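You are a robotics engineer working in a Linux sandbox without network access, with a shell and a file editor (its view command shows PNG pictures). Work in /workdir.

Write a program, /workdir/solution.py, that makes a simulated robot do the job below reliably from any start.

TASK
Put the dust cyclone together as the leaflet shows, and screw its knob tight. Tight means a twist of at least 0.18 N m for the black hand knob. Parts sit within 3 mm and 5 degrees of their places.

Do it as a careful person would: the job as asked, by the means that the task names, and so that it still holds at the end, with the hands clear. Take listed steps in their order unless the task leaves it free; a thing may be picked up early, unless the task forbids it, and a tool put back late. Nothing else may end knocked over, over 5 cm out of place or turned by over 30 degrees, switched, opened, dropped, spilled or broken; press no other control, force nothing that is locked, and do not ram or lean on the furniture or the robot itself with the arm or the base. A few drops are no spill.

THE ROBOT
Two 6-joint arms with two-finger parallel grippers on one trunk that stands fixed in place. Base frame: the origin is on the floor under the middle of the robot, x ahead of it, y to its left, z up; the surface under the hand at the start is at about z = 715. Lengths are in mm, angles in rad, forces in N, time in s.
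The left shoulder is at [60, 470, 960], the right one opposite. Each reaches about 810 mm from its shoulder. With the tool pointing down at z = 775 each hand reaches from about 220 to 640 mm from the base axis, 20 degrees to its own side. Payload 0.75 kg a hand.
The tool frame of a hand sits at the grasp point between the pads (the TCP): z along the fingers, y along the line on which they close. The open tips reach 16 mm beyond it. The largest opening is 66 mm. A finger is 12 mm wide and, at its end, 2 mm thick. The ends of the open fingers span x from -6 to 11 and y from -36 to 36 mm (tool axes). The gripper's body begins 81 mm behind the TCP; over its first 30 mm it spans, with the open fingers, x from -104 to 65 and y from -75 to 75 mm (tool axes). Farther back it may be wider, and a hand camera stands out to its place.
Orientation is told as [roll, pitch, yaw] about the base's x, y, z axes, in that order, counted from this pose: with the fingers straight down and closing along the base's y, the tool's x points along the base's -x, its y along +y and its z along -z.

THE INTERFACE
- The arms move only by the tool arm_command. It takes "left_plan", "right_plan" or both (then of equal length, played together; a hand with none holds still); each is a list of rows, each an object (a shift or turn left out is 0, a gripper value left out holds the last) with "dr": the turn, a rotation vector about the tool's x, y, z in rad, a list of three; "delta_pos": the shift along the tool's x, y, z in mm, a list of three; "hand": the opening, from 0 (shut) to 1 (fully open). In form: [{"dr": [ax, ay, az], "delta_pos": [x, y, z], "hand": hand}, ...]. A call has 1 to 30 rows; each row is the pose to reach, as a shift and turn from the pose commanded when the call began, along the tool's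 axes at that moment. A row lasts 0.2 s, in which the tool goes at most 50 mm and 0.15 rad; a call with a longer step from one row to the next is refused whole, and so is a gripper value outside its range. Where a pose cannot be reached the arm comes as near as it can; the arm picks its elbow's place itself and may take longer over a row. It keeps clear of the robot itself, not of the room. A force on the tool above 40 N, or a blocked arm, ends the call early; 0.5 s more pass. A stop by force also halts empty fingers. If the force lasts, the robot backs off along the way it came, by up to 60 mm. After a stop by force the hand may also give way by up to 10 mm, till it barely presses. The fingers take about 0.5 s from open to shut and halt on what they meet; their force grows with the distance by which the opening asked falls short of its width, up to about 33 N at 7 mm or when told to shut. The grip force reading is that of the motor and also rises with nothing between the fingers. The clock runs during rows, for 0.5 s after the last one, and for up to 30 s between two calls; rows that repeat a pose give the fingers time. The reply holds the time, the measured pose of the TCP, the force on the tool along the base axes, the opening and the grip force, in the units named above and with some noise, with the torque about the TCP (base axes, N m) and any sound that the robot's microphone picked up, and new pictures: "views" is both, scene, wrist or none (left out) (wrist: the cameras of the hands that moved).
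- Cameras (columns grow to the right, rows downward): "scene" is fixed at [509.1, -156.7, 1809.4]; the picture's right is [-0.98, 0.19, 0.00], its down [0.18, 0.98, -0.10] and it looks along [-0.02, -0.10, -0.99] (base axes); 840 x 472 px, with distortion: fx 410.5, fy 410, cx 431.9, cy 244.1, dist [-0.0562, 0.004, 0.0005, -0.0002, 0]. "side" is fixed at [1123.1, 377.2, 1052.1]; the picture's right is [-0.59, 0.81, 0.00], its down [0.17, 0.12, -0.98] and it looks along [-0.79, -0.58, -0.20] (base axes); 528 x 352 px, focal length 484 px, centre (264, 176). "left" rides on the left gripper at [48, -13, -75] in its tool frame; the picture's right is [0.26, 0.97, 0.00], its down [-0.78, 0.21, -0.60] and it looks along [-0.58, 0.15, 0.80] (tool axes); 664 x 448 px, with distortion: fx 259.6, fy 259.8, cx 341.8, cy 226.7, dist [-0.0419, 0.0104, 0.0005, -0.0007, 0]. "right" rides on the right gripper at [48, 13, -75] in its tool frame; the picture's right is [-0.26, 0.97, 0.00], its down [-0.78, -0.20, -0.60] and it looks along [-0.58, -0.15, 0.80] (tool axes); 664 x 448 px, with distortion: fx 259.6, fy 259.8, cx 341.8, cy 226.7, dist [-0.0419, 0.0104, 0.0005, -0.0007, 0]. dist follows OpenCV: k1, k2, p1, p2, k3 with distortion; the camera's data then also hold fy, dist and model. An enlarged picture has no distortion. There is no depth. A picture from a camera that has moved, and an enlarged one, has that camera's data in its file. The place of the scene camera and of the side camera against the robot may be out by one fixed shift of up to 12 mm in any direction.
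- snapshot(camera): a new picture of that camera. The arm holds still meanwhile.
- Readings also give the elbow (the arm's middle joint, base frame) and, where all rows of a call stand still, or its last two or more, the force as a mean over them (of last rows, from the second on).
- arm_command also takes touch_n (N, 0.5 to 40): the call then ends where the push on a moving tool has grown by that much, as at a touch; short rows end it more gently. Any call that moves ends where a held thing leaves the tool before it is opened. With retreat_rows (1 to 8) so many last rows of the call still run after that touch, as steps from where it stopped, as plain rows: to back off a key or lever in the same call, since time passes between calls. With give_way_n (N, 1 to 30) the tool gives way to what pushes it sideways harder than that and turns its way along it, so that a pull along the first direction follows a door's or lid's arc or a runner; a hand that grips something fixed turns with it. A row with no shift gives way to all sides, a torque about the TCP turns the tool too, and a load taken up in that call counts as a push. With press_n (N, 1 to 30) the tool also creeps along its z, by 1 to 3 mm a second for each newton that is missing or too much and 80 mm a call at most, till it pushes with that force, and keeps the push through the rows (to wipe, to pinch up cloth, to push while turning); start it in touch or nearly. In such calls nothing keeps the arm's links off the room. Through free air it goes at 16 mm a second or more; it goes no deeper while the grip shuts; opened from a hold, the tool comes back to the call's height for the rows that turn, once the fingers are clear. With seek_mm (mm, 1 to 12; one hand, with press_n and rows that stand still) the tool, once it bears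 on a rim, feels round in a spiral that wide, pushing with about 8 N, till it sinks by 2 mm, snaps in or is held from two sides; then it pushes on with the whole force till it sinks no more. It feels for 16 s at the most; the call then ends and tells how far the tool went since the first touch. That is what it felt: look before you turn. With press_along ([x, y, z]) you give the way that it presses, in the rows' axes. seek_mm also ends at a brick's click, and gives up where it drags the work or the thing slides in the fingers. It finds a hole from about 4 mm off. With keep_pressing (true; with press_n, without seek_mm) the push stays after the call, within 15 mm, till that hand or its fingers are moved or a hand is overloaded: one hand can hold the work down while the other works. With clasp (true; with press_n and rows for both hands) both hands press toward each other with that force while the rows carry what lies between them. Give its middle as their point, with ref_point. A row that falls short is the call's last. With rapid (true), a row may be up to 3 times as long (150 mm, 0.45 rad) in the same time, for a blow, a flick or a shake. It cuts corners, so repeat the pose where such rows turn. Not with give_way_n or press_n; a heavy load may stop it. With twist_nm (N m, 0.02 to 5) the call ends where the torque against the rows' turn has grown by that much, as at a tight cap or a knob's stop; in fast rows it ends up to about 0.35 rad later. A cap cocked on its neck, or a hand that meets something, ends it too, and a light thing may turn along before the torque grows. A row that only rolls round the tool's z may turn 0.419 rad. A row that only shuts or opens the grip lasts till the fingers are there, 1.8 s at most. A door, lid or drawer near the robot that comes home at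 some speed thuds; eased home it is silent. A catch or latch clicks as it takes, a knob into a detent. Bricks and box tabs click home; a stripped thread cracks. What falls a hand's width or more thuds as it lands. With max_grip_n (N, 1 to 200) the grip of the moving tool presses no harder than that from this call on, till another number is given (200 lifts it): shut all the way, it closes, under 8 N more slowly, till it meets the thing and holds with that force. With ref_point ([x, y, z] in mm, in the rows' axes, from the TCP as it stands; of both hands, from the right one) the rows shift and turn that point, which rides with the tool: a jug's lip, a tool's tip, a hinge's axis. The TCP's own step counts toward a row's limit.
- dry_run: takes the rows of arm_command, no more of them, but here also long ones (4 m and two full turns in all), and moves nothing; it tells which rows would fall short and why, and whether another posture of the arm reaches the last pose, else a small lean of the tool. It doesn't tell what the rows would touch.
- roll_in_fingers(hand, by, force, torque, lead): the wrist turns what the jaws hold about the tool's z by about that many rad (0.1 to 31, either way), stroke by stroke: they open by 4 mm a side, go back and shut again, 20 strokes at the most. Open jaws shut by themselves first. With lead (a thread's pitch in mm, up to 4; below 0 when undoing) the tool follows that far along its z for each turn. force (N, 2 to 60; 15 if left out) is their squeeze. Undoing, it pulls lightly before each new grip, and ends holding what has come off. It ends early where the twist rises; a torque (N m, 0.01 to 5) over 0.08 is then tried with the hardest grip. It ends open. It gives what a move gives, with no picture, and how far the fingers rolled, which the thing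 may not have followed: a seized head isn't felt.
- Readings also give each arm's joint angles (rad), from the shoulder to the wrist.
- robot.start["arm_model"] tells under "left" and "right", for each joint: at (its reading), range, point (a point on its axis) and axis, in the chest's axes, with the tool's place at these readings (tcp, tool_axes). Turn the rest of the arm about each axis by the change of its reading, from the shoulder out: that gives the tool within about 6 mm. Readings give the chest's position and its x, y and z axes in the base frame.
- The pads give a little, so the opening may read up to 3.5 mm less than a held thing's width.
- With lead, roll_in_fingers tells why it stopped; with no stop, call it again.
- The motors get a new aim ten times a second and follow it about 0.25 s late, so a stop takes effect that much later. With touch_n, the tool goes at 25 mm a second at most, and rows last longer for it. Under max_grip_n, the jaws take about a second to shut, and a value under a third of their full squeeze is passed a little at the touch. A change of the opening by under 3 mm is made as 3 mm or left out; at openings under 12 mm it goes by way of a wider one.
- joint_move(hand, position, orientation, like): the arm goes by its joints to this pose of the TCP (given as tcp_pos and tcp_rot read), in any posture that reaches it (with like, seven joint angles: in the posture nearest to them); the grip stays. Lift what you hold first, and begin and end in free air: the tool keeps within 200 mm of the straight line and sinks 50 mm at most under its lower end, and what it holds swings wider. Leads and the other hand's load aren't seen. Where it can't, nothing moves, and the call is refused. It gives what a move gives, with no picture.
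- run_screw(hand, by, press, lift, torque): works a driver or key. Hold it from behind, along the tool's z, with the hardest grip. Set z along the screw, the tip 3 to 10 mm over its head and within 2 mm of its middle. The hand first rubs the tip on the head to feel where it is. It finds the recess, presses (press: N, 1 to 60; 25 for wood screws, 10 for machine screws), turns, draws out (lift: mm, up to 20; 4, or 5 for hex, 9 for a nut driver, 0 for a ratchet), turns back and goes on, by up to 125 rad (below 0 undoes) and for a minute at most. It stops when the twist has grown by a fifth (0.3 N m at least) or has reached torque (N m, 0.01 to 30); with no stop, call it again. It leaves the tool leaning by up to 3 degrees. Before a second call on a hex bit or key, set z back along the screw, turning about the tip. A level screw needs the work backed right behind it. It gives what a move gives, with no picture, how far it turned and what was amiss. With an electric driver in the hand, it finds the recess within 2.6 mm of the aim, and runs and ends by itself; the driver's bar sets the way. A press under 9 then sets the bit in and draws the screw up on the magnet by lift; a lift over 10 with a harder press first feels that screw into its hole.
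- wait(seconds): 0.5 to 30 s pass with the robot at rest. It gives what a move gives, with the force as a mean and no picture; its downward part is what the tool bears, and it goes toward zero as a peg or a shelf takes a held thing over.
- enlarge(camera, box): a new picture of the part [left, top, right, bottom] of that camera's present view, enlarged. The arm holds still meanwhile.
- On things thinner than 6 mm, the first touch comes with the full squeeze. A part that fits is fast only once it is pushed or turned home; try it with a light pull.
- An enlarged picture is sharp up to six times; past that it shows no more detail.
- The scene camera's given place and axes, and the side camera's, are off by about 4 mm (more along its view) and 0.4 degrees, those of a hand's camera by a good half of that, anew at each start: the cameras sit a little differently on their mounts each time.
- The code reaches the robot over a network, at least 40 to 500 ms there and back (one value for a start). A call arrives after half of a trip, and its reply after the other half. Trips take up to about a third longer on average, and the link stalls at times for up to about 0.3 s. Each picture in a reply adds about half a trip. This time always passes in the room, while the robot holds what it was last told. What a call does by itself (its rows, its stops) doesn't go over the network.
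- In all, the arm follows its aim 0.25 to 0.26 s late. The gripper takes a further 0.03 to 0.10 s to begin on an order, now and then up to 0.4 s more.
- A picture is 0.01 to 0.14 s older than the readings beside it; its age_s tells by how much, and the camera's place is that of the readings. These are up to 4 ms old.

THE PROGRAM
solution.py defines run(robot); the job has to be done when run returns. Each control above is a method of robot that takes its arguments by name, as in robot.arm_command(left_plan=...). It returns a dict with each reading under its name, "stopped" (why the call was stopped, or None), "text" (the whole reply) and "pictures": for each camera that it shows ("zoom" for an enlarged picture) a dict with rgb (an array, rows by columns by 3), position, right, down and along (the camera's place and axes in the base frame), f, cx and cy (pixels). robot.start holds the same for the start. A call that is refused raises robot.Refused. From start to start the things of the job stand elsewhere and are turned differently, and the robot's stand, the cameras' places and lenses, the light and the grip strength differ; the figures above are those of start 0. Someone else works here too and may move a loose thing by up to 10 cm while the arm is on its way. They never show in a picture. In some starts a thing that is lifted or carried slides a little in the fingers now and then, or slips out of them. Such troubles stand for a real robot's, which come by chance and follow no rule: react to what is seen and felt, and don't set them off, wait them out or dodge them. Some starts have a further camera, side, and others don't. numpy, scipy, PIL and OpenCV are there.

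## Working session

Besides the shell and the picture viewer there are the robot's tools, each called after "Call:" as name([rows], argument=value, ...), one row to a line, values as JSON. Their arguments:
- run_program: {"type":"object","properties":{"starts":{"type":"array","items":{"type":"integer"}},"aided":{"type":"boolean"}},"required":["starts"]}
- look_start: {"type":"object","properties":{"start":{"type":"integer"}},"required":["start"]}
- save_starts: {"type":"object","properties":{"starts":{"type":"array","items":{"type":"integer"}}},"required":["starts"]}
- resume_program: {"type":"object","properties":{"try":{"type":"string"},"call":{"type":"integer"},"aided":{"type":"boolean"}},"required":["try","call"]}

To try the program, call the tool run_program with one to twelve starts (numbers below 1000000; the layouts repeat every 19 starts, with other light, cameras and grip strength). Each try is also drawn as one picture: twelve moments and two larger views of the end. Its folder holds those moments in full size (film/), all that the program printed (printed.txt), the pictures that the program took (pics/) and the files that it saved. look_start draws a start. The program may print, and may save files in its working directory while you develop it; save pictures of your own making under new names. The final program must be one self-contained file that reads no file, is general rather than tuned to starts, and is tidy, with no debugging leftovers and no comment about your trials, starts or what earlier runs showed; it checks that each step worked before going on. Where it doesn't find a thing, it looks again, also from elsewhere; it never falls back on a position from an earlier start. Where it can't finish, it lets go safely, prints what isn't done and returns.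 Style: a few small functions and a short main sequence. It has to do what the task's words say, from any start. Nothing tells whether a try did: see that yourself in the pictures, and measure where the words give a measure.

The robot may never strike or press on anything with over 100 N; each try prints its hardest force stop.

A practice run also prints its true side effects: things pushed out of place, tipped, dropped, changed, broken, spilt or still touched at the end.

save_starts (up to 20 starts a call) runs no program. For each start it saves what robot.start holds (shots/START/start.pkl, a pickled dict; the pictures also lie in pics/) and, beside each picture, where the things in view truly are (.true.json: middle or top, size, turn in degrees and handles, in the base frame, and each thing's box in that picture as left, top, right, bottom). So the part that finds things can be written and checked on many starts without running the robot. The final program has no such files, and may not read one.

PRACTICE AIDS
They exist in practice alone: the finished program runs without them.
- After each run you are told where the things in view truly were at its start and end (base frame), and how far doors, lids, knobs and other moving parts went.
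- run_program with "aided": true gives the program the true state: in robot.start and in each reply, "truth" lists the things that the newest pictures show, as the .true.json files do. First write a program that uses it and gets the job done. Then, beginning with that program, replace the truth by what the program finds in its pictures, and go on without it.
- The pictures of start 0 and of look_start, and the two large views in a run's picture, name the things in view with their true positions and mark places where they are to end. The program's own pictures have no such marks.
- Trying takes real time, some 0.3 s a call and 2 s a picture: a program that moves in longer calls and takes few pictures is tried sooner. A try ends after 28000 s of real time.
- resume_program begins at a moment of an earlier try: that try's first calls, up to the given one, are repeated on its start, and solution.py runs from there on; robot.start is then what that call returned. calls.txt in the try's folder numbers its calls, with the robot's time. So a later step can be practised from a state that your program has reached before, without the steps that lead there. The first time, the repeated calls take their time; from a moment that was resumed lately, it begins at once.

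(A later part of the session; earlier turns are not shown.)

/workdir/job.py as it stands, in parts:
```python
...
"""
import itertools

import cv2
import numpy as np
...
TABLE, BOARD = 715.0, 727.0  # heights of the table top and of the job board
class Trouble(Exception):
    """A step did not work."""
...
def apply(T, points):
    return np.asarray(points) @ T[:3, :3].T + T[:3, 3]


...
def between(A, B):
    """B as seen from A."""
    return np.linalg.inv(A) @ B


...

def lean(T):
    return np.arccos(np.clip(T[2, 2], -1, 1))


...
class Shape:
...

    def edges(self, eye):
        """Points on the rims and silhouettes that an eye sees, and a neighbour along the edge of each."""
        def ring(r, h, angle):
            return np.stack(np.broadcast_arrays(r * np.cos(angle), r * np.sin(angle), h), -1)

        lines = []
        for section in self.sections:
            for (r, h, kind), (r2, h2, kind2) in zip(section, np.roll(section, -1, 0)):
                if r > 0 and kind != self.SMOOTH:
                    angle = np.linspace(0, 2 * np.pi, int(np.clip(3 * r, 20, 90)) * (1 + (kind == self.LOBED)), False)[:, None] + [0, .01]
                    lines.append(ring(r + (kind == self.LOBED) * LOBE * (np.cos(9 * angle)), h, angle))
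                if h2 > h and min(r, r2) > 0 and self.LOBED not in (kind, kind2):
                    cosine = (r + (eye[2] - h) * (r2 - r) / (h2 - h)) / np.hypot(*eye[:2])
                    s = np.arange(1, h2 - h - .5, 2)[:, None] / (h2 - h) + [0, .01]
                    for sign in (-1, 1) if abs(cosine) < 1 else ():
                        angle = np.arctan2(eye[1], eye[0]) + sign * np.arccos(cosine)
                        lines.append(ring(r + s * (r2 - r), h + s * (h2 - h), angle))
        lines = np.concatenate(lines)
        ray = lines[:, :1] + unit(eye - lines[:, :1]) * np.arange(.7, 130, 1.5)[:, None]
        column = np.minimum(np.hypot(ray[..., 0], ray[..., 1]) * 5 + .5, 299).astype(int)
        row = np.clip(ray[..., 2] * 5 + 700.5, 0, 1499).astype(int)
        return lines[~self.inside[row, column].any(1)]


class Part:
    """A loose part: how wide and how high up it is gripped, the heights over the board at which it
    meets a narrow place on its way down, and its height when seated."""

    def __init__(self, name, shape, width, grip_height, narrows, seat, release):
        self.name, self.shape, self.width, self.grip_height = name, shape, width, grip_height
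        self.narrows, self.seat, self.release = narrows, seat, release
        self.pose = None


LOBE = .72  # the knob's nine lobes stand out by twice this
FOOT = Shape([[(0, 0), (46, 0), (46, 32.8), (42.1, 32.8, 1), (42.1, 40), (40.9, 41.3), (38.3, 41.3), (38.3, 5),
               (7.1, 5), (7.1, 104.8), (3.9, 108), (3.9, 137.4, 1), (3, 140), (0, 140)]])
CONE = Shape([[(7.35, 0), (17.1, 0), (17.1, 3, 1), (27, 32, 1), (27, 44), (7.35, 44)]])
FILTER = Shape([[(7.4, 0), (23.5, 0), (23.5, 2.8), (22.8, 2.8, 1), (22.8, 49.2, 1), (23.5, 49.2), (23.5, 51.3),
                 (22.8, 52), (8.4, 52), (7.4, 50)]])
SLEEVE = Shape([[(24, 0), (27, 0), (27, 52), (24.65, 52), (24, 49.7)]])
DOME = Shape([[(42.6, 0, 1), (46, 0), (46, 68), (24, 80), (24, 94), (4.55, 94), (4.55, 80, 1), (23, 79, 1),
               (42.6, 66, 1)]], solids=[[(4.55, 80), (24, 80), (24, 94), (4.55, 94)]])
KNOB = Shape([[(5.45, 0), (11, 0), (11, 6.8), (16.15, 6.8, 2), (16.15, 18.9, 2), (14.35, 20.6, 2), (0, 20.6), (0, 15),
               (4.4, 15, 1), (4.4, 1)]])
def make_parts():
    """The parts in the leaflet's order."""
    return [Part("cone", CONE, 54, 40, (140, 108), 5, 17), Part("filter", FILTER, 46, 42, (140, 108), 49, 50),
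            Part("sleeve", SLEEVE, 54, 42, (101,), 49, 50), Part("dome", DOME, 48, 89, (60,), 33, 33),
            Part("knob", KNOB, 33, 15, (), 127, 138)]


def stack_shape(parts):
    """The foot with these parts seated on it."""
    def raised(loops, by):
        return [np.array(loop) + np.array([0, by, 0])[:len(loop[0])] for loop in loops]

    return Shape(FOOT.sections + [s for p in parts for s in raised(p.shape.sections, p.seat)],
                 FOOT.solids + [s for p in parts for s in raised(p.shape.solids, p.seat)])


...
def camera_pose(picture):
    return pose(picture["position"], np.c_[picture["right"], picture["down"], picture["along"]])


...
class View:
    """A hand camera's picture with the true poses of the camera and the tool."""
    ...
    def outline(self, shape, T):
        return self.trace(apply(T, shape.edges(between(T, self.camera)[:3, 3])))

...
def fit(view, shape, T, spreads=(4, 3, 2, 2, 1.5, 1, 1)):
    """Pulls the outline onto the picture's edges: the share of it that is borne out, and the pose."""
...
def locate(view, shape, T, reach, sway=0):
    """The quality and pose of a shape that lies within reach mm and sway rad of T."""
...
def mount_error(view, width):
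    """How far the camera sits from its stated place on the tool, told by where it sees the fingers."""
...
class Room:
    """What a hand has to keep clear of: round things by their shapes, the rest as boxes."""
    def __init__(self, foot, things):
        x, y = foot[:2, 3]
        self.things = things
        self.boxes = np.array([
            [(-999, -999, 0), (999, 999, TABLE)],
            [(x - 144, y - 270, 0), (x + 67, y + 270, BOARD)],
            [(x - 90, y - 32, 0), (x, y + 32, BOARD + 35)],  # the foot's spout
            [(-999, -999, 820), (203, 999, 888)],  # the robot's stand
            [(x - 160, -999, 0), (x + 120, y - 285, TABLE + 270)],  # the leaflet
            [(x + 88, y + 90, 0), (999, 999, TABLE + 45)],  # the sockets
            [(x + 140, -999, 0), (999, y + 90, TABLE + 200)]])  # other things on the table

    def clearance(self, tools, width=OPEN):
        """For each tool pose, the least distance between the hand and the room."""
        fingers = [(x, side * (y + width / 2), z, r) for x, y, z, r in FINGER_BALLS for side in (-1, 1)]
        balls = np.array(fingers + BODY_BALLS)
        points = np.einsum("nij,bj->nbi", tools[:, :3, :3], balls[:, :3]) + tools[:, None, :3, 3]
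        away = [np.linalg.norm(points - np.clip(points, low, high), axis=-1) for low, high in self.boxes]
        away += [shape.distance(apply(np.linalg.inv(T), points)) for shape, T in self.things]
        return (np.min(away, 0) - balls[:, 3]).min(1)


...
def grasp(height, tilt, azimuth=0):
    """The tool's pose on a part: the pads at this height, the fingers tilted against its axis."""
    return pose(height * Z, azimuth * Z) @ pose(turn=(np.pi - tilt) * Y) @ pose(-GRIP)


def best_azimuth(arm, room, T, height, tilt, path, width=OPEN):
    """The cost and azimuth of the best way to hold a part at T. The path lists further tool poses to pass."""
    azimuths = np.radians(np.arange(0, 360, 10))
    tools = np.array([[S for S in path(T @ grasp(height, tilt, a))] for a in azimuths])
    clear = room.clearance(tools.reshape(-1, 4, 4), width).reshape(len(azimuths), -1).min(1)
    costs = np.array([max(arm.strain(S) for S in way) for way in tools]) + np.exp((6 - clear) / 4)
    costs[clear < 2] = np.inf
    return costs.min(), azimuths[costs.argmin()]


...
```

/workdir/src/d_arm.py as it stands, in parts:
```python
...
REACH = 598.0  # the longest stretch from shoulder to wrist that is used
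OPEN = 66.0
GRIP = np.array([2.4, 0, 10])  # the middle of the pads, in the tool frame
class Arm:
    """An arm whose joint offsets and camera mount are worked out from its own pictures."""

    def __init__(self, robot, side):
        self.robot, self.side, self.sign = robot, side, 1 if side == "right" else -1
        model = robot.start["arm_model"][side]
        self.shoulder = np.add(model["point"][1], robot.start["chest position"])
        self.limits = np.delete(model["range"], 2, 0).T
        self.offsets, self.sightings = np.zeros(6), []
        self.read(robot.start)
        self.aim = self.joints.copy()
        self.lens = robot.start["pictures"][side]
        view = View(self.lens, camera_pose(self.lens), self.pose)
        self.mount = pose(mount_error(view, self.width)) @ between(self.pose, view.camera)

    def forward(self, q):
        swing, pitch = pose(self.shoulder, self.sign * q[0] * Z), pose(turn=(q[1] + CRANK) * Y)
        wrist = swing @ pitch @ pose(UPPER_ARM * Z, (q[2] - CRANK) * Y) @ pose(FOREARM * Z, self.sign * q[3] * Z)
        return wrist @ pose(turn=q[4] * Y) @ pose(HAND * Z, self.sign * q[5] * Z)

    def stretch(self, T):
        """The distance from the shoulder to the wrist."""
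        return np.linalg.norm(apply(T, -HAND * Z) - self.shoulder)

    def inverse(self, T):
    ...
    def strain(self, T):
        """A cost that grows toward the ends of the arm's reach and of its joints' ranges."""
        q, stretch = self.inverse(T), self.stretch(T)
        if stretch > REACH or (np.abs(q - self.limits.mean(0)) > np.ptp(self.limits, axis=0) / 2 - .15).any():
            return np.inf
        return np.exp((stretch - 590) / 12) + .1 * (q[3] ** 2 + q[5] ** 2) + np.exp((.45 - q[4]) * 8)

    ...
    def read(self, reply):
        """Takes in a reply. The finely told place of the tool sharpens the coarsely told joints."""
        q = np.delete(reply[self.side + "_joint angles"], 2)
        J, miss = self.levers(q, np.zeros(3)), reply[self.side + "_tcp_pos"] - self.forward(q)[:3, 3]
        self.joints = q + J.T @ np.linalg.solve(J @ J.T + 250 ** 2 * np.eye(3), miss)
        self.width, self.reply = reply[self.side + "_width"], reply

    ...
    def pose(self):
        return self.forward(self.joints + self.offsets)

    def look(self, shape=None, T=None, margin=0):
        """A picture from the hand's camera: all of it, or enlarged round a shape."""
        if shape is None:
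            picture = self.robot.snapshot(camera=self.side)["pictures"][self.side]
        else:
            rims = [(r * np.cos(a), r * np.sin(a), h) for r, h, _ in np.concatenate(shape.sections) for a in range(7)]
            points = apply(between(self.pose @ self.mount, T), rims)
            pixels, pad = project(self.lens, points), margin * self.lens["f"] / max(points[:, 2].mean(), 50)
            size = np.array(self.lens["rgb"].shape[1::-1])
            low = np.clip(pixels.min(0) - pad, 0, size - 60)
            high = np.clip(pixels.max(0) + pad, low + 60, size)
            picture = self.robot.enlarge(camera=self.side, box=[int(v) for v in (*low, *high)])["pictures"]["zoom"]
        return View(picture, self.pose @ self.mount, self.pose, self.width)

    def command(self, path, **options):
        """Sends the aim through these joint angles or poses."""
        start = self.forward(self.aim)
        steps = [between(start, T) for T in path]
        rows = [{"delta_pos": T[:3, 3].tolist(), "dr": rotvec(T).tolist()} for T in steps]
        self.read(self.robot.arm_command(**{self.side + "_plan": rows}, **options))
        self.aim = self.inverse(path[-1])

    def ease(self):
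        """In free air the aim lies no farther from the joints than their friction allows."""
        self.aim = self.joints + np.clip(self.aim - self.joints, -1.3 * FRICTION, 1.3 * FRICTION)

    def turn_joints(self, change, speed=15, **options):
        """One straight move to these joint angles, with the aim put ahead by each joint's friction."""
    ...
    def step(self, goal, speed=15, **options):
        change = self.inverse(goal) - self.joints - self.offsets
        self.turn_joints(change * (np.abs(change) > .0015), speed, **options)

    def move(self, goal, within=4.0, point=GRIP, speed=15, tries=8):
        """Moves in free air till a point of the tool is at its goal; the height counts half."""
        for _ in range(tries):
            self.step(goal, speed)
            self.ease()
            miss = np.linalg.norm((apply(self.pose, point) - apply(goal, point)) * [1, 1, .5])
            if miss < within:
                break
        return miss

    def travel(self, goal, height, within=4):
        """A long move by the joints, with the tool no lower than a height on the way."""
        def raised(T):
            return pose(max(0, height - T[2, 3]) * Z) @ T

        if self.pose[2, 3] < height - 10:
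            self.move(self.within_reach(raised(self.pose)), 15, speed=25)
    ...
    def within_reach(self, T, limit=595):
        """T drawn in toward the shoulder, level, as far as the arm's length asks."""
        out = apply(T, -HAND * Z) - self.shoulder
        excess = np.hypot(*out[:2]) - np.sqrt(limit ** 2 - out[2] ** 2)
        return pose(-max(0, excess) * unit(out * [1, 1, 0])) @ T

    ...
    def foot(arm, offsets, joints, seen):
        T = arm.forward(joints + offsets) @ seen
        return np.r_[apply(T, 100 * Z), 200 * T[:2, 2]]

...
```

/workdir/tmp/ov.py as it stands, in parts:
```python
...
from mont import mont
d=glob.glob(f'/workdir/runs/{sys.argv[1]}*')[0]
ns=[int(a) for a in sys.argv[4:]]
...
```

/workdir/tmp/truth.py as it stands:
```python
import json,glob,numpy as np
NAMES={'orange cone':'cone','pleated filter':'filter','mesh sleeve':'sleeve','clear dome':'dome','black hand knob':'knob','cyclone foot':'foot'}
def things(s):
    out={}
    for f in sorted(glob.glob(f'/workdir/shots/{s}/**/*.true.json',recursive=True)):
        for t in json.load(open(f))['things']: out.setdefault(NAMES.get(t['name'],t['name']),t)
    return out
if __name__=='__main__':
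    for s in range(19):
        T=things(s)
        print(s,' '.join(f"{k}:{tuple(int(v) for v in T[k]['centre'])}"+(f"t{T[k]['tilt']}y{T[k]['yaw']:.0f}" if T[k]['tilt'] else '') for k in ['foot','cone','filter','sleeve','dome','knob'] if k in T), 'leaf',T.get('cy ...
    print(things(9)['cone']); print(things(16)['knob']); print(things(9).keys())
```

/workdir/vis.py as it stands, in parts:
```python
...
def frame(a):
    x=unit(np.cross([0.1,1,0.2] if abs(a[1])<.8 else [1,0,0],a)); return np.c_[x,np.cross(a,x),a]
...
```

View /workdir/tmp/a.png

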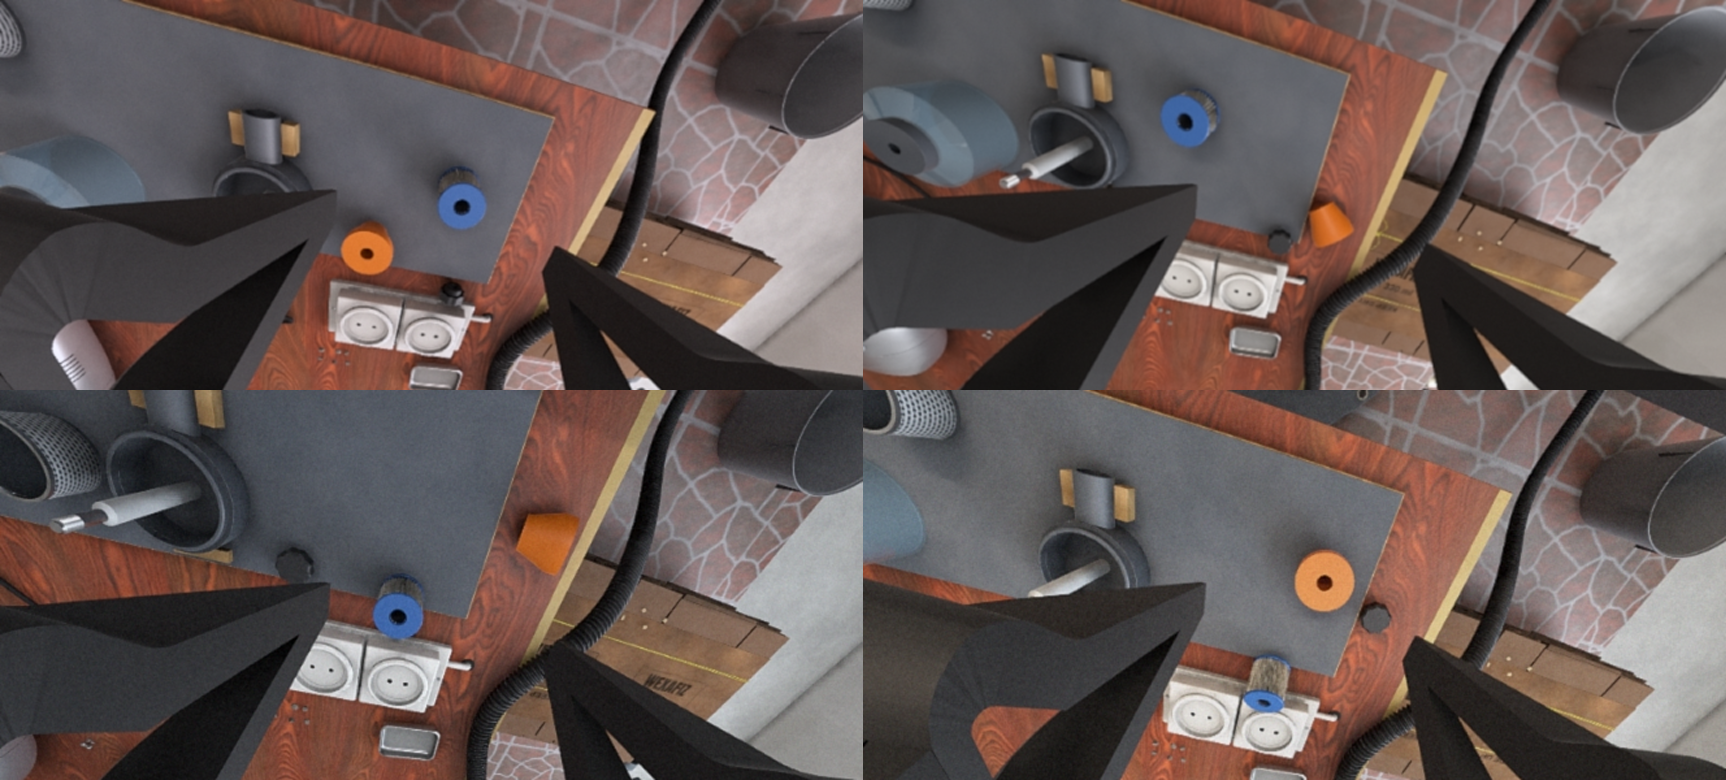

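```bash
cd /workdir && python3 - <<'EOF'
import re
def sub(path,a,b):
    s=open(path).read(); assert s.count(a)==1,(path,a,s.count(a)); open(path,'w').write(s.replace(a,b))
sub('src/a_geometry.py','''def lean(T):''','''def aligned(T, like):
    """T spun about its own axis till it faces as the other pose does."""
    R = between(T, like)
    return T @ pose(turn=np.arctan2(R[1, 0] - R[0, 1], R[0, 0] + R[1, 1]) * Z)


def lean(T):''')
sub('src/b_shapes.py','''    def edges(self, eye):''','''    def lowest(self, T):
        """The height of the shape's lowest point in this pose."""
        r, h = np.concatenate(self.sections)[:, :2].T
        return T[2, 3] + np.min(h * np.cos(lean(T)) - r * np.sin(lean(T)))

    def rims(self, T):
        """Points on all of the shape's rims."""
        r, h = np.concatenate(self.sections)[:, :2, None].transpose(1, 0, 2)
        angle = np.linspace(0, 2 * np.pi, 24)
        return apply(T, np.stack(np.broadcast_arrays(r * np.cos(angle), r * np.sin(angle), h), -1).reshape(-1, 3))

    def edges(self, eye):''')
s=open('src/b_shapes.py').read()
a=s.index('class Part:'); b=s.index('LOBE = .72')
s=s[:a]+'''@dataclass(eq=False)
class Part:
    """A part of the cyclone. Heights on the post are those of its underside over the board."""
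    name: str
    shape: Shape
    width: float = 0  # between the fingers
    grip: float = 0  # how high up the pads hold it
    mouth: float = 0  # how high up its narrow opening begins
    narrow: float = 0  # where that opening meets the stack
    release: float = 0  # where it is let go
    seat: float = 0  # where it comes to rest
    pose: np.ndarray = None


'''+s[b:]
a=s.index('    return [Part("cone"'); b=s.index('def stack_shape')
s=s[:a]+'''    return [Part("cone", CONE, 54, 40, 0, 140, 17, 5), Part("filter", FILTER, 46, 42, 0, 140, 50, 49),
            Part("sleeve", SLEEVE, 54, 42, 0, 101, 50, 49), Part("dome", DOME, 48, 89, 80, 60, 33, 33),
            Part("knob", KNOB, 33, 14, 0, 140, 134, 135)]


'''+s[b:]
open('src/b_shapes.py','w').write(s)
sub('src/a_geometry.py','import itertools\n','import itertools\nfrom dataclasses import dataclass\n')

sub('src/d_arm.py','''        self.mount = pose(mount_error(view, self.width)) @ between(self.pose, view.camera)
''','''        self.stated_mount = between(self.pose, view.camera)
        self.mount = pose(mount_error(view, self.width)) @ self.stated_mount
''')
sub('src/d_arm.py','''        self.offsets, self.sightings = np.zeros(6), []
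''','''        self.offsets, self.sightings, self.parked = np.zeros(6), [], False
        self.held = None  # the pose of a held part in the tool frame
''')
s=open('src/d_arm.py').read()
a=s.index('            rims = [(r * np.cos'); b=s.index('            pixels, pad')
s=s[:a]+'''            points = shape.rims(between(self.pose @ self.mount, T))
'''+s[b:]
open('src/d_arm.py','w').write(s)
sub('src/d_arm.py','''        return View(picture, self.pose @ self.mount''','''        self.joints = self.inverse(camera_pose(picture) @ np.linalg.inv(self.stated_mount))
        return View(picture, self.pose @ self.mount''')
sub('src/d_arm.py','''        self.aim = self.inverse(path[-1])
''','''        self.aim = self.inverse(path[-1])
        if self.reply["stopped"]:
            self.aim = self.joints
            raise Trouble(f"the {self.side} arm was stopped: {self.reply['stopped']}")
''')
sub('src/d_arm.py','''        for _ in range(tries):
            self.step(goal, speed)
            self.ease()
            miss = np.linalg.norm((apply(self.pose, point) - apply(goal, point)) * [1, 1, .5])
            if miss < within:
                break
        return miss
''','''        for _ in range(tries):
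            self.step(goal, speed)
            if np.linalg.norm((apply(self.pose, point) - apply(goal, point)) * [1, 1, .5]) < within:
                break

    def roll(self, angle, speed, **options):
        """Turns the last joint alone to this angle; tells whether the turn was resisted on the way."""
        change = (angle - self.aim[5]) * np.eye(6)[5]
        count = int(abs(change[5]) / speed) + 1
        rows = [{"dr": [0, 0, self.sign * change[5] / count * (k + 1)]} for k in range(count)]
        self.read(self.robot.arm_command(**{self.side + "_plan": rows}, **options))
        self.aim = self.joints if self.reply["stopped"] else self.aim + change
        return bool(self.reply["stopped"])
''')
sub('src/d_arm.py','''        self.turn_joints(change * (np.abs(change) > .0015), speed, **options)
''','''        self.turn_joints(change * (np.abs(change) > .0015), speed, **options)
        self.ease()
''')
sub('src/d_arm.py','''        """Sends the aim through these joint angles or poses."""''','''        """Sends the aim through these poses."""''')
s=open('src/e_plan.py').read()
a=s.index('        x, y = foot[:2, 3]'); b=s.index('    def clearance')
s=s[:a]+'''        x, y, z = foot[:3, 3]
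        self.things = things
        self.boxes = np.array([
            [(-999, -999, 0), (999, 999, z - (BOARD - TABLE))],
            [(x - 144, y - 270, 0), (x + 67, y + 270, z)],
            [(x - 90, y - 32, 0), (x, y + 32, z + 35)],  # the foot's spout
            [(-999, -999, 820), (203, 999, 888)],  # the robot's stand
            [(x - 160, -999, 0), (x + 120, y - 285, z + 258)],  # the leaflet
            [(x + 98, y + 90, 0), (999, 999, z + 30)],  # the sockets
            [(x + 140, -999, 0), (999, y + 90, z + 190)]])  # other things on the table

'''+s[b:]
a=s.index('def best_azimuth')
s=s[:a]+'''def best_hold(arm, room, part, T, tilt, path):
    """The cost and the tool pose of the best way to hold a part at T; path lists the tool poses to pass."""
    tools = np.array([path(T @ grasp(part.grip, tilt, azimuth)) for azimuth in np.radians(np.arange(0, 360, 10))])
    clear = room.clearance(tools.reshape(-1, 4, 4), min(OPEN, part.width + 16)).reshape(len(tools), -1).min(1)
    costs = [max(map(arm.strain, way)) + np.exp((6 - c) / 4) if c > 1 else np.inf for way, c in zip(tools, clear)]
    return min(costs), tools[np.argmin(costs), 0]
'''
open('src/e_plan.py','w').write(s)
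EOF
cat > src/f_job.py <<'EOF'


# ---------------------------------------------------------------- the job

CARRY = BOARD + 185  # the height at which a part's underside, or an empty hand, travels


def view_pose(arm, target, distance, tilt, swing=0):
    """A tool pose from which the camera sees a point clear of the fingers; it leans as far as the reach asks."""
    out = target - arm.shoulder
    for more in np.arange(0, 1, .05):
        T = pose(target, (np.arctan2(out[1], out[0]) + swing) * Z) @ pose(turn=(np.pi - tilt - more) * Y)
        T = T @ pose(distance * np.array([.24, .07 * arm.sign, -.97]) - arm.mount[:3, 3])
        if arm.stretch(T) < 580:
            break
    return T


class Job:
    def __init__(self, robot):
        self.robot = robot
        self.arms = [Arm(robot, "left"), Arm(robot, "right")]
        self.loose, self.seated, self.foot = make_parts(), [], Part("foot", FOOT)

    def park(self, arm):
        if not arm.parked:
            arm.travel(pose(arm.shoulder + [330, arm.sign * 90, 110]) @ pose(turn=np.pi * Y), CARRY + 70, 30)
            arm.parked = True

    def use(self, arm):
        """Gets the other arm out of this one's way."""
        for other in self.arms:
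            if other is not arm:
                self.park(other)
        arm.parked = False

    def calibrate(self, arm):
        self.use(arm)
        for tilt, swing in ((.15, 0), (.45, .6), (.45, -.6), (0, 0)):
            arm.travel(view_pose(arm, apply(self.foot.pose, 60 * Z), 260, tilt, swing), CARRY + 10, 15)
            reach, sway = (20, .04) if arm.sightings else (45, .1)
            quality, T = locate(arm.look(FOOT, self.foot.pose, reach + 5), FOOT, self.foot.pose, reach, sway)
            if quality > .35:
                arm.sightings.append((arm.joints, between(arm.pose, T)))
                self.foot.pose = calibrate(self.arms)
        if len(arm.sightings) < 2:
            raise Trouble(f"the {arm.side} hand's camera does not make out the foot")

    def room(self, without):
        return Room(self.foot.pose, [(p.shape, p.pose) for p in self.loose + [self.foot] if p is not without])

    def plan(self, part):
        """The arm that takes a part straight to the post, and its tool poses at the pick and over the post."""
        room, plans = self.room(part), []
        seat = self.foot.pose @ pose(part.release * Z)
        for arm, tilt in itertools.product(self.arms, np.radians([0, 5, -5, 10, -10, 15, 20, -20, 25, 30, -30, 40])):
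            cost, there = best_hold(arm, room, part, part.pose, tilt, lambda T: [T, T @ pose(-60 * Z)])
            more, here = best_hold(arm, room, part, seat, tilt, lambda T: [T, pose((150 - part.release) * Z) @ T])
            plans.append((cost + more + (tilt / .3) ** 2, arm, there, here))
        cost, *plan = min(plans, key=lambda p: p[0])
        if cost == np.inf:
            raise Trouble(f"no hand reaches the {part.name}")
        return plan

    def sight_stack(self, arm):
        """The stack's pose as this arm sees it in its present posture."""
        view = arm.look(self.foot.shape, self.foot.pose, 12)
        quality, T = locate(view, self.foot.shape, self.foot.pose, 6)
        if self.seated:
            last = self.seated[-1]
            locate(view, last.shape, T @ pose(last.seat * Z), 4)
        return T

    def in_hand(self, arm, part):
        """Measures the held part's pose in the tool frame."""
        view = arm.look(part.shape, arm.pose @ arm.held, 10)
        quality, T = fit(view, part.shape, view.tool @ arm.held)
        if quality < .35:
            quality, T = max((quality, T), locate(view, part.shape, view.tool @ arm.held, 9, .25), key=lambda f: f[0])
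        if quality < .25 or abs(arm.width - part.width) > 4:
            raise Trouble(f"the {part.name} is not in the hand")
        arm.held = between(view.tool, T)

    def pick(self, arm, part, tool):
        planned, hold = part.pose, between(part.pose, tool)
        arm.travel(tool @ pose(-60 * Z), CARRY)
        arm.fingers(min(OPEN, part.width + 16))
        for reach, back, within in ((20, 26, 2), (5, 0, 1.5)):
            quality, T = locate(arm.look(part.shape, part.pose, reach + 5), part.shape, part.pose, reach)
            if quality < .3:
                part.pose = None
                raise Trouble(f"the {part.name} is no longer where it was")
            part.pose = T
            arm.move(aligned(T, planned) @ hold @ pose(-back * Z), within, speed=8)
        arm.fingers(0, 25)
        arm.held = between(arm.pose, part.pose)
        arm.step(pose(40 * Z) @ arm.pose, 10)
        self.in_hand(arm, part)

    def place(self, arm, part, stack, facing):
        """Lowers the held part onto the stack. Where it meets a rim it is lifted and tried a little aside."""
        def tool(height, aside=np.zeros(3)):
            return aligned(stack @ pose(height * Z + aside), facing @ arm.held) @ np.linalg.inv(arm.held)

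        def mouth():
            return apply(between(stack, arm.pose @ arm.held), part.mouth * Z) - part.mouth * Z

        arm.travel(arm.within_reach(tool(165), REACH), tool(CARRY - BOARD)[2, 3])
        self.in_hand(arm, part)
        stray = np.zeros(3)
        for k in range(16):
            aside = .45 * np.sqrt(max(k - 1, 0)) * np.array([np.cos(2.4 * k), np.sin(2.4 * k), 0])
            arm.move(tool(part.narrow + 5, aside - stray), .8, apply(arm.held, part.mouth * Z), 8, 10)
            self.probe(arm, part, stack)
            print("hover", mouth())
            arm.step(tool(part.narrow - 6, aside - stray), 3)
            landed = mouth()
            if landed[2] > part.narrow - 4:
                arm.step(tool(part.narrow - 7, aside), 3)
            self.in_hand(arm, part)
            print("peck", k, aside, landed, mouth())
            if mouth()[2] < part.narrow - 3:
                break
            stray += .5 * (landed - aside) * [1, 1, 0]
        else:
            raise Trouble(f"the {part.name} does not go onto the stack")
        for _ in range(10):
            if mouth()[2] < part.release + 2.5:
                break
            arm.step(tool(max(mouth()[2] - 25, part.release), aside), 6)
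            print("down", mouth())
        self.in_hand(arm, part)
        print("end", mouth())
        if mouth()[2] > part.release + 4:
            raise Trouble(f"the {part.name} sticks on its way down")
        arm.fingers(part.width + 9)
        arm.step(pose(max(25, 150 - part.release - part.grip) * Z) @ arm.pose, 10)
        arm.held = None
        arm.fingers(OPEN)

    def probe(self, arm, part, stack):
        pass

    def install(self, part):
        arm, there, here = self.plan(part)
        print(part.name, arm.side, np.degrees([lean(there), lean(here)]), arm.stretch(here))
        self.use(arm)
        arm.travel(pose((max(part.narrow + 5, 160 - part.grip) - part.release) * Z) @ here, CARRY)
        stack = self.sight_stack(arm)
        self.pick(arm, part, there)
        self.place(arm, part, stack, here)
        self.loose.remove(part)
        self.seated.append(part)
        self.foot.shape = stack_shape(self.seated)
        self.sight_stack(arm)

    def screw(self, knob):
        """Turns the knob down stroke by stroke, with the wrist's last joint, till it is tight."""
        arm = min(self.arms, key=lambda a: np.linalg.norm(a.shoulder - self.foot.pose[:3, 3]))
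        out = self.foot.pose[:3, 3] - arm.shoulder
        knob.pose = self.foot.pose @ pose(knob.seat * Z)

        def tool(height):
            for tilt in np.arange(0, .5, .005):
                T = pose(np.r_[knob.pose[:2, 3], height], np.arctan2(out[1], out[0]) * Z)
                T = T @ pose(turn=(np.pi - tilt) * Y) @ pose(-GRIP[2] * Z)
                if arm.stretch(T) < REACH + 2:
                    break
            return T

        def look():
            quality, knob.pose = locate(arm.look(KNOB, knob.pose, 10), KNOB, knob.pose, 5)

        self.use(arm)
        level = self.foot.pose[2, 3] + 140
        arm.travel(tool(level + 35), CARRY)
        arm.fingers(46)
        look()
        level = knob.pose[2, 3] + 7
        print("lean", np.degrees(lean(tool(level))))
        arm.move(tool(level), 1)
        for stroke in range(16):
            look()
            if np.linalg.norm((apply(arm.pose, GRIP[2] * Z) - apply(tool(level), GRIP[2] * Z)) * [1, 1, .5]) > 1.2:
                arm.move(aligned(tool(level), arm.pose), .8, GRIP[2] * Z)
            arm.roll(-2.6 * arm.sign, .4)
            look()
            arm.fingers(0, 20)
            tight = arm.roll(2.6 * arm.sign, .2, twist_nm=.35)
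            print("stroke", stroke, tight, arm.joints[5], arm.reply[arm.side + "_torque"], arm.reply[arm.side + "_wrist_force"], arm.width, arm.reply["stopped"])
            arm.fingers(46)
            if tight:
                break
        look()
        arm.step(pose(30 * Z) @ arm.pose, 10)
EOF
cat > hooks.py <<'EOF'
"dev logging around job.py"
import numpy as np, cv2, pickle, time, job
from job import *
np.set_printoptions(suppress=True,precision=1,linewidth=200)
NAMES={'orange cone':'cone','pleated filter':'filter','mesh sleeve':'sleeve','clear dome':'dome','black hand knob':'knob','cyclone foot':'foot'}
LOG=[]; N=[0]; DEPTH=[0]
def name(shape):
    for k in 'FOOT CONE FILTER SLEEVE DOME KNOB'.split():
        if shape is getattr(job,k): return k.lower()
    return 'stack'
def overlay(view,shape,T,text=''):
    im=np.uint8(view.rgb[...,::-1]).copy()
    for u in view.outline(shape,T)[1]: cv2.circle(im,(int(u[0]*16),int(u[1]*16)),20,(0,255,0),-1,cv2.LINE_AA,4)
    cv2.putText(im,text,(5,25),0,.8,(0,255,255),2)
    return im
def tilt(T): return np.degrees(T[:2,2])
def record(view,name,**k):
    LOG.append(dict(n=N[0],name=name,lens=view.lens,camera=view.camera,tool=view.tool,width=getattr(view,'width',None),**k))
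def view_of(L): return View(L['lens'],L['camera'],L['tool'],L['width'])
def install(verbose=True):
    def logged(f,tag):
        def g(view,shape,T,*a,**k):
            DEPTH[0]+=1; t0=time.time()
            try: q,S=f(view,shape,T,*a,**k)
            finally: DEPTH[0]-=1
            if DEPTH[0]: return q,S
            N[0]+=1
            print(f'  [{N[0]}] {tag} {name(shape)} q={q:.2f} at',S[:3,3],'tilt',tilt(S),'moved',S[:3,3]-T[:3,3],'in tool',between(view.tool,S)[:3,3],f'{time.time()-t0:.1f}s')
            cv2.imwrite(f'o{N[0]:03d}.jpg',overlay(view,shape,S,f'{N[0]} {name(shape)} {q:.2f}'))
            record(view,name(shape),T0=T,T=S,q=q,sections=len(shape.sections))
            return q,S
        return g
    job.locate=logged(job.locate,'locate'); job.fit=logged(job.fit,'fit')
    _init=View.__init__
    def init(self,picture,camera,tool,width=None):
        _init(self,picture,camera,tool,width); self.width=width
    View.__init__=init
    _move=Arm.move
    def move(self,goal,within=4.0,point=GRIP,*a,**k):
        n=getattr(self,'calls',0)
        _move(self,goal,within,point,*a,**k)
        if verbose: print(f'  move {self.side} to',goal[:3,3],f'within {within} miss',apply(self.pose,point)-apply(goal,point),'calls',self.calls-n,'t',self.reply['clock'])
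    Arm.move=move
    _command=Arm.command
    def command(self,path,**o):
        self.calls=getattr(self,'calls',0)+1
        _command(self,path,**o)
    Arm.command=command
    _fingers=Arm.fingers
    def fingers(self,*a,**k):
        _fingers(self,*a,**k)
        if a[0]==0: print('  fingers',a,self.width,self.reply[self.side+'_finger_force'],'t',self.reply['clock'])
    Arm.fingers=fingers
    _cal=job.calibrate
    def calibrate(arms):
        F=_cal(arms)
        res=[[(between(F,a.forward(q+a.offsets)@s)@[0,0,100,1])[:3]-[0,0,100] for q,s in a.sightings] for a in arms]
        print('  calib foot',F[:3,3],[np.degrees(a.offsets) for a in arms],'res',[np.abs(r).max(0) if r else None for r in res])
        return F
    job.calibrate=calibrate
def truth(robot):
    return {NAMES.get(t['name'],t['name']):t for t in robot.start['truth']}
def save(): pickle.dump(LOG,open('log.pkl','wb'))
class Counted:
    def __init__(s,robot,n=0): s._r=robot; s.n=n; s.start=robot.start; s.Refused=robot.Refused
    def __getattr__(s,k):
        f=getattr(s._r,k)
        def g(**a):
            s.n+=1; return f(**a)
        return g
def checkpoint(J,tag,extra=None):
    st=dict(n=J.robot.n,foot=J.foot.pose,loose={p.name:p.pose for p in J.loose},extra=extra,
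            arms=[{k:v for k,v in a.__dict__.items() if k not in('robot',)} for a in J.arms],
            rest={k:v for k,v in J.__dict__.items() if k not in('robot','arms','loose','seated','foot')})
    for a in st['arms']: a['reply']={k:v for k,v in a['reply'].items() if k!='pictures'}
    pickle.dump(st,open(f'cp_{tag}.pkl','wb')); print('CHECKPOINT',tag,'call',J.robot.n)
def restore(robot,path):
    import glob
    st=pickle.load(open(glob.glob('/workdir/runs/'+path)[0],'rb'))
    J=Job.__new__(Job); J.robot=Counted(robot,st['n']); J.arms=[]; J.__dict__.update(st['rest'])
    for d in st['arms']:
        a=Arm.__new__(Arm); a.__dict__.update(d); a.robot=J.robot; J.arms.append(a)
    ps=make_parts(); J.loose=[p for p in ps if p.name in st['loose']]; J.seated=[p for p in ps if p not in J.loose]
    for p in J.loose: p.pose=st['loose'][p.name]
    J.foot=Part('foot',stack_shape(J.seated) if J.seated else FOOT,pose=st['foot'])
    return J,st['extra']
EOF
cat > solution.py <<'EOF'
import sys,os,time,traceback; sys.path.insert(0,'/workdir')
import hooks
from job import *
def probe(self,arm,part,stack):
    v=arm.look(self.foot.shape,stack,12); hooks.record(v,'probe',part=part.name,held=arm.held,stack=stack,sections=len(self.foot.shape.sections))
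Job.probe=probe
def run(robot):
    sys.stdout=open('out.txt','w',buffering=1)
    hooks.install()
    J=Job(hooks.Counted(robot)); th=hooks.truth(robot)
    J.foot.pose=pose(np.r_[np.add(th['foot']['centre'][:2],[19.5,0]),BOARD])
    for p in J.loose: p.pose=pose(np.array(th[p.name]['centre'])-(p.shape.height/2+2)*Z)
    try:
        for arm in J.arms:
            J.use(arm)
            arm.travel(view_pose(arm,np.array([400,-45-arm.sign*60,BOARD]),400,.3,-.6*arm.sign),CARRY,30); hooks.record(arm.look(),'first')
            J.calibrate(arm)
            for dx,dy in ((-70,150),(30,150),(-30,260)):
                arm.travel(view_pose(arm,J.foot.pose[:3,3]+[dx,-arm.sign*dy,0],380,.35,-.5*arm.sign),CARRY,30); hooks.record(arm.look(),'survey',foot=J.foot.pose)
        for p in list(J.loose):
            hooks.checkpoint(J,p.name)
            J.install(p)
        hooks.checkpoint(J,'screw')
        J.screw(p)
        for arm in J.arms: J.park(arm)
    except Exception as e:
        traceback.print_exc(file=sys.stdout); print(repr(e),file=sys.__stdout__)
    finally: hooks.save()
EOF
python3 build.py && cat > tmp/plantest.py <<'EOF'
import sys,pickle,time; sys.path.insert(0,'/workdir'); sys.path.insert(0,'/workdir/tmp')
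from job import *
from truth import things
class R: pass
np.set_printoptions(suppress=True,precision=0)
for s in range(19):
    r=R(); r.start=pickle.load(open(f'shots/{s}/start.pkl','rb')); J=Job(r); th=things(s)
    J.foot.pose=pose(np.r_[np.add(th['foot']['centre'][:2],[19.5,0]),BOARD])
    for p in J.loose: p.pose=pose(np.array(th[p.name]['centre'])-(p.shape.height/2)*Z)
    out=[]; t0=time.time()
    for p in list(J.loose):
        try:
            arm,there,here=J.plan(p); out.append(f'{p.name}:{arm.side[0]} {180-np.degrees(lean(here)):.0f} s{arm.stretch(here):.0f}')
        except Trouble as e: out.append(p.name+':NONE')
        J.loose.remove(p); J.seated.append(p); J.foot.shape=stack_shape(J.seated)
    st=[max(arm.strain(view_pose(arm,J.foot.pose[:3,3]+[dx,-arm.sign*dy,0],380,.35,-.5*arm.sign)) for dx,dy in ((-70,150),(30,150),(-30,260))) for arm in J.arms]
    print(s,out,np.round(st,1),f'{time.time()-t0:.1f}')
for arm in J.arms: T=view_pose(arm,np.array([400,-45-arm.sign*60,BOARD]),400,.3,-.6*arm.sign); print(np.round(T*100),arm.inverse(T)*100)
EOF
python3 tmp/plantest.py
```

```text
0 ['cone:r 15 s567', 'filter:l 5 s559', 'sleeve:l 20 s506', 'dome:r 20 s556', 'knob:l 5 s569'] [0. 0.] 1.8
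1 ['cone:l 5 s556', 'filter:l 10 s541', 'sleeve:l 15 s522', 'dome:r 20 s556', 'knob:l 5 s569'] [0. 0.] 1.7
2 ['cone:l 15 s559', 'filter:l 15 s562', 'sleeve:r 20 s538', 'dome:r 10 s553', 'knob:l 15 s571'] [0. 0.] 1.7
3 ['cone:l 20 s555', 'filter:l 20 s558', 'sleeve:r 10 s537', 'dome:r 10 s526', 'knob:r 0 s526'] [0. 0.] 1.8
4 ['cone:r 0 s508', 'filter:l 40 s564', 'sleeve:r 0 s512', 'dome:r 5 s532', 'knob:r 15 s468'] [0. 0.] 1.8
5 ['cone:l 0 s516', 'filter:l 30 s472', 'sleeve:r 20 s532', 'dome:r 10 s540', 'knob:l 5 s548'] [0. 0.] 1.6
6 ['cone:l 15 s553', 'filter:l 15 s556', 'sleeve:r 25 s564', 'dome:r 30 s551', 'knob:l 15 s565'] [0. 0.] 1.7
7 ['cone:l 0 s544', 'filter:l 0 s547', 'sleeve:r 20 s540', 'dome:r 15 s546', 'knob:l 0 s557'] [0. 0.] 1.6
8 ['cone:r 15 s440', 'filter:r 5 s459', 'sleeve:r 0 s477', 'dome:r 10 s517', 'knob:l 30 s574'] [0. 0.] 1.6
9 ['cone:l 25 s555', 'filter:l 25 s557', 'sleeve:r 15 s563', 'dome:r 20 s549', 'knob:l 20 s583'] [0. 0.] 1.9
10 ['cone:l 40 s569', 'filter:r 20 s461', 'sleeve:r 5 s530', 'dome:r 0 s516', 'knob:l 40 s567'] [0. 0.] 1.8
11 ['cone:l 20 s550', 'filter:l 15 s562', 'sleeve:r 10 s548', 'dome:r 15 s535', 'knob:l 15 s571'] [0. 0.] 1.7
12 ['cone:r 10 s508', 'filter:l 25 s567', 'sleeve:r 15 s493', 'dome:r 5 s534', 'knob:l 25 s575'] [0. 0.] 1.9
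13 ['cone:l 20 s555', 'filter:l 20 s558', 'sleeve:r 0 s515', 'dome:r 5 s533', 'knob:l 15 s584'] [0. 0.] 1.7
14 ['cone:l 25 s565', 'filter:l 25 s567', 'sleeve:r 0 s547', 'dome:r 10 s532', 'knob:l 25 s575'] [0. 0.] 1.6
15 ['cone:r 10 s446', 'filter:l 15 s553', 'sleeve:r 0 s486', 'dome:r 10 s525', 'knob:r 15 s443'] [0. 0.] 1.6
16 ['cone:r 30 s522', 'filter:l 30 s579', 'sleeve:r 10 s552', 'dome:r 10 s550', 'knob:l 30 s586'] [0. 0.] 1.7
17 ['cone:l 10 s548', 'filter:l 10 s552', 'sleeve:r 5 s537', 'dome:r 10 s523', 'knob:l 10 s561'] [0. 0.] 1.8
18 ['cone:l 10 s538', 'filter:l 5 s559', 'sleeve:l 5 s559', 'dome:r 20 s556', 'knob:NONE'] [0. 0.] 1.7
[[   -90.     32.     28.  26309.]
 [    31.     95.    -10.   4460.]
 [   -30.      0.    -96. 101073.]
 [     0.      0.      0.    100.]] [122.  26. 142. -24. 128.  94.]
[[   -93.    -22.     29.  25696.]
 [   -21.     98.      6. -12111.]
 [   -30.      0.    -96. 101336.]
 [     0.      0.      0.    100.]] [118.   3. 172. -26. 122. 102.]
```

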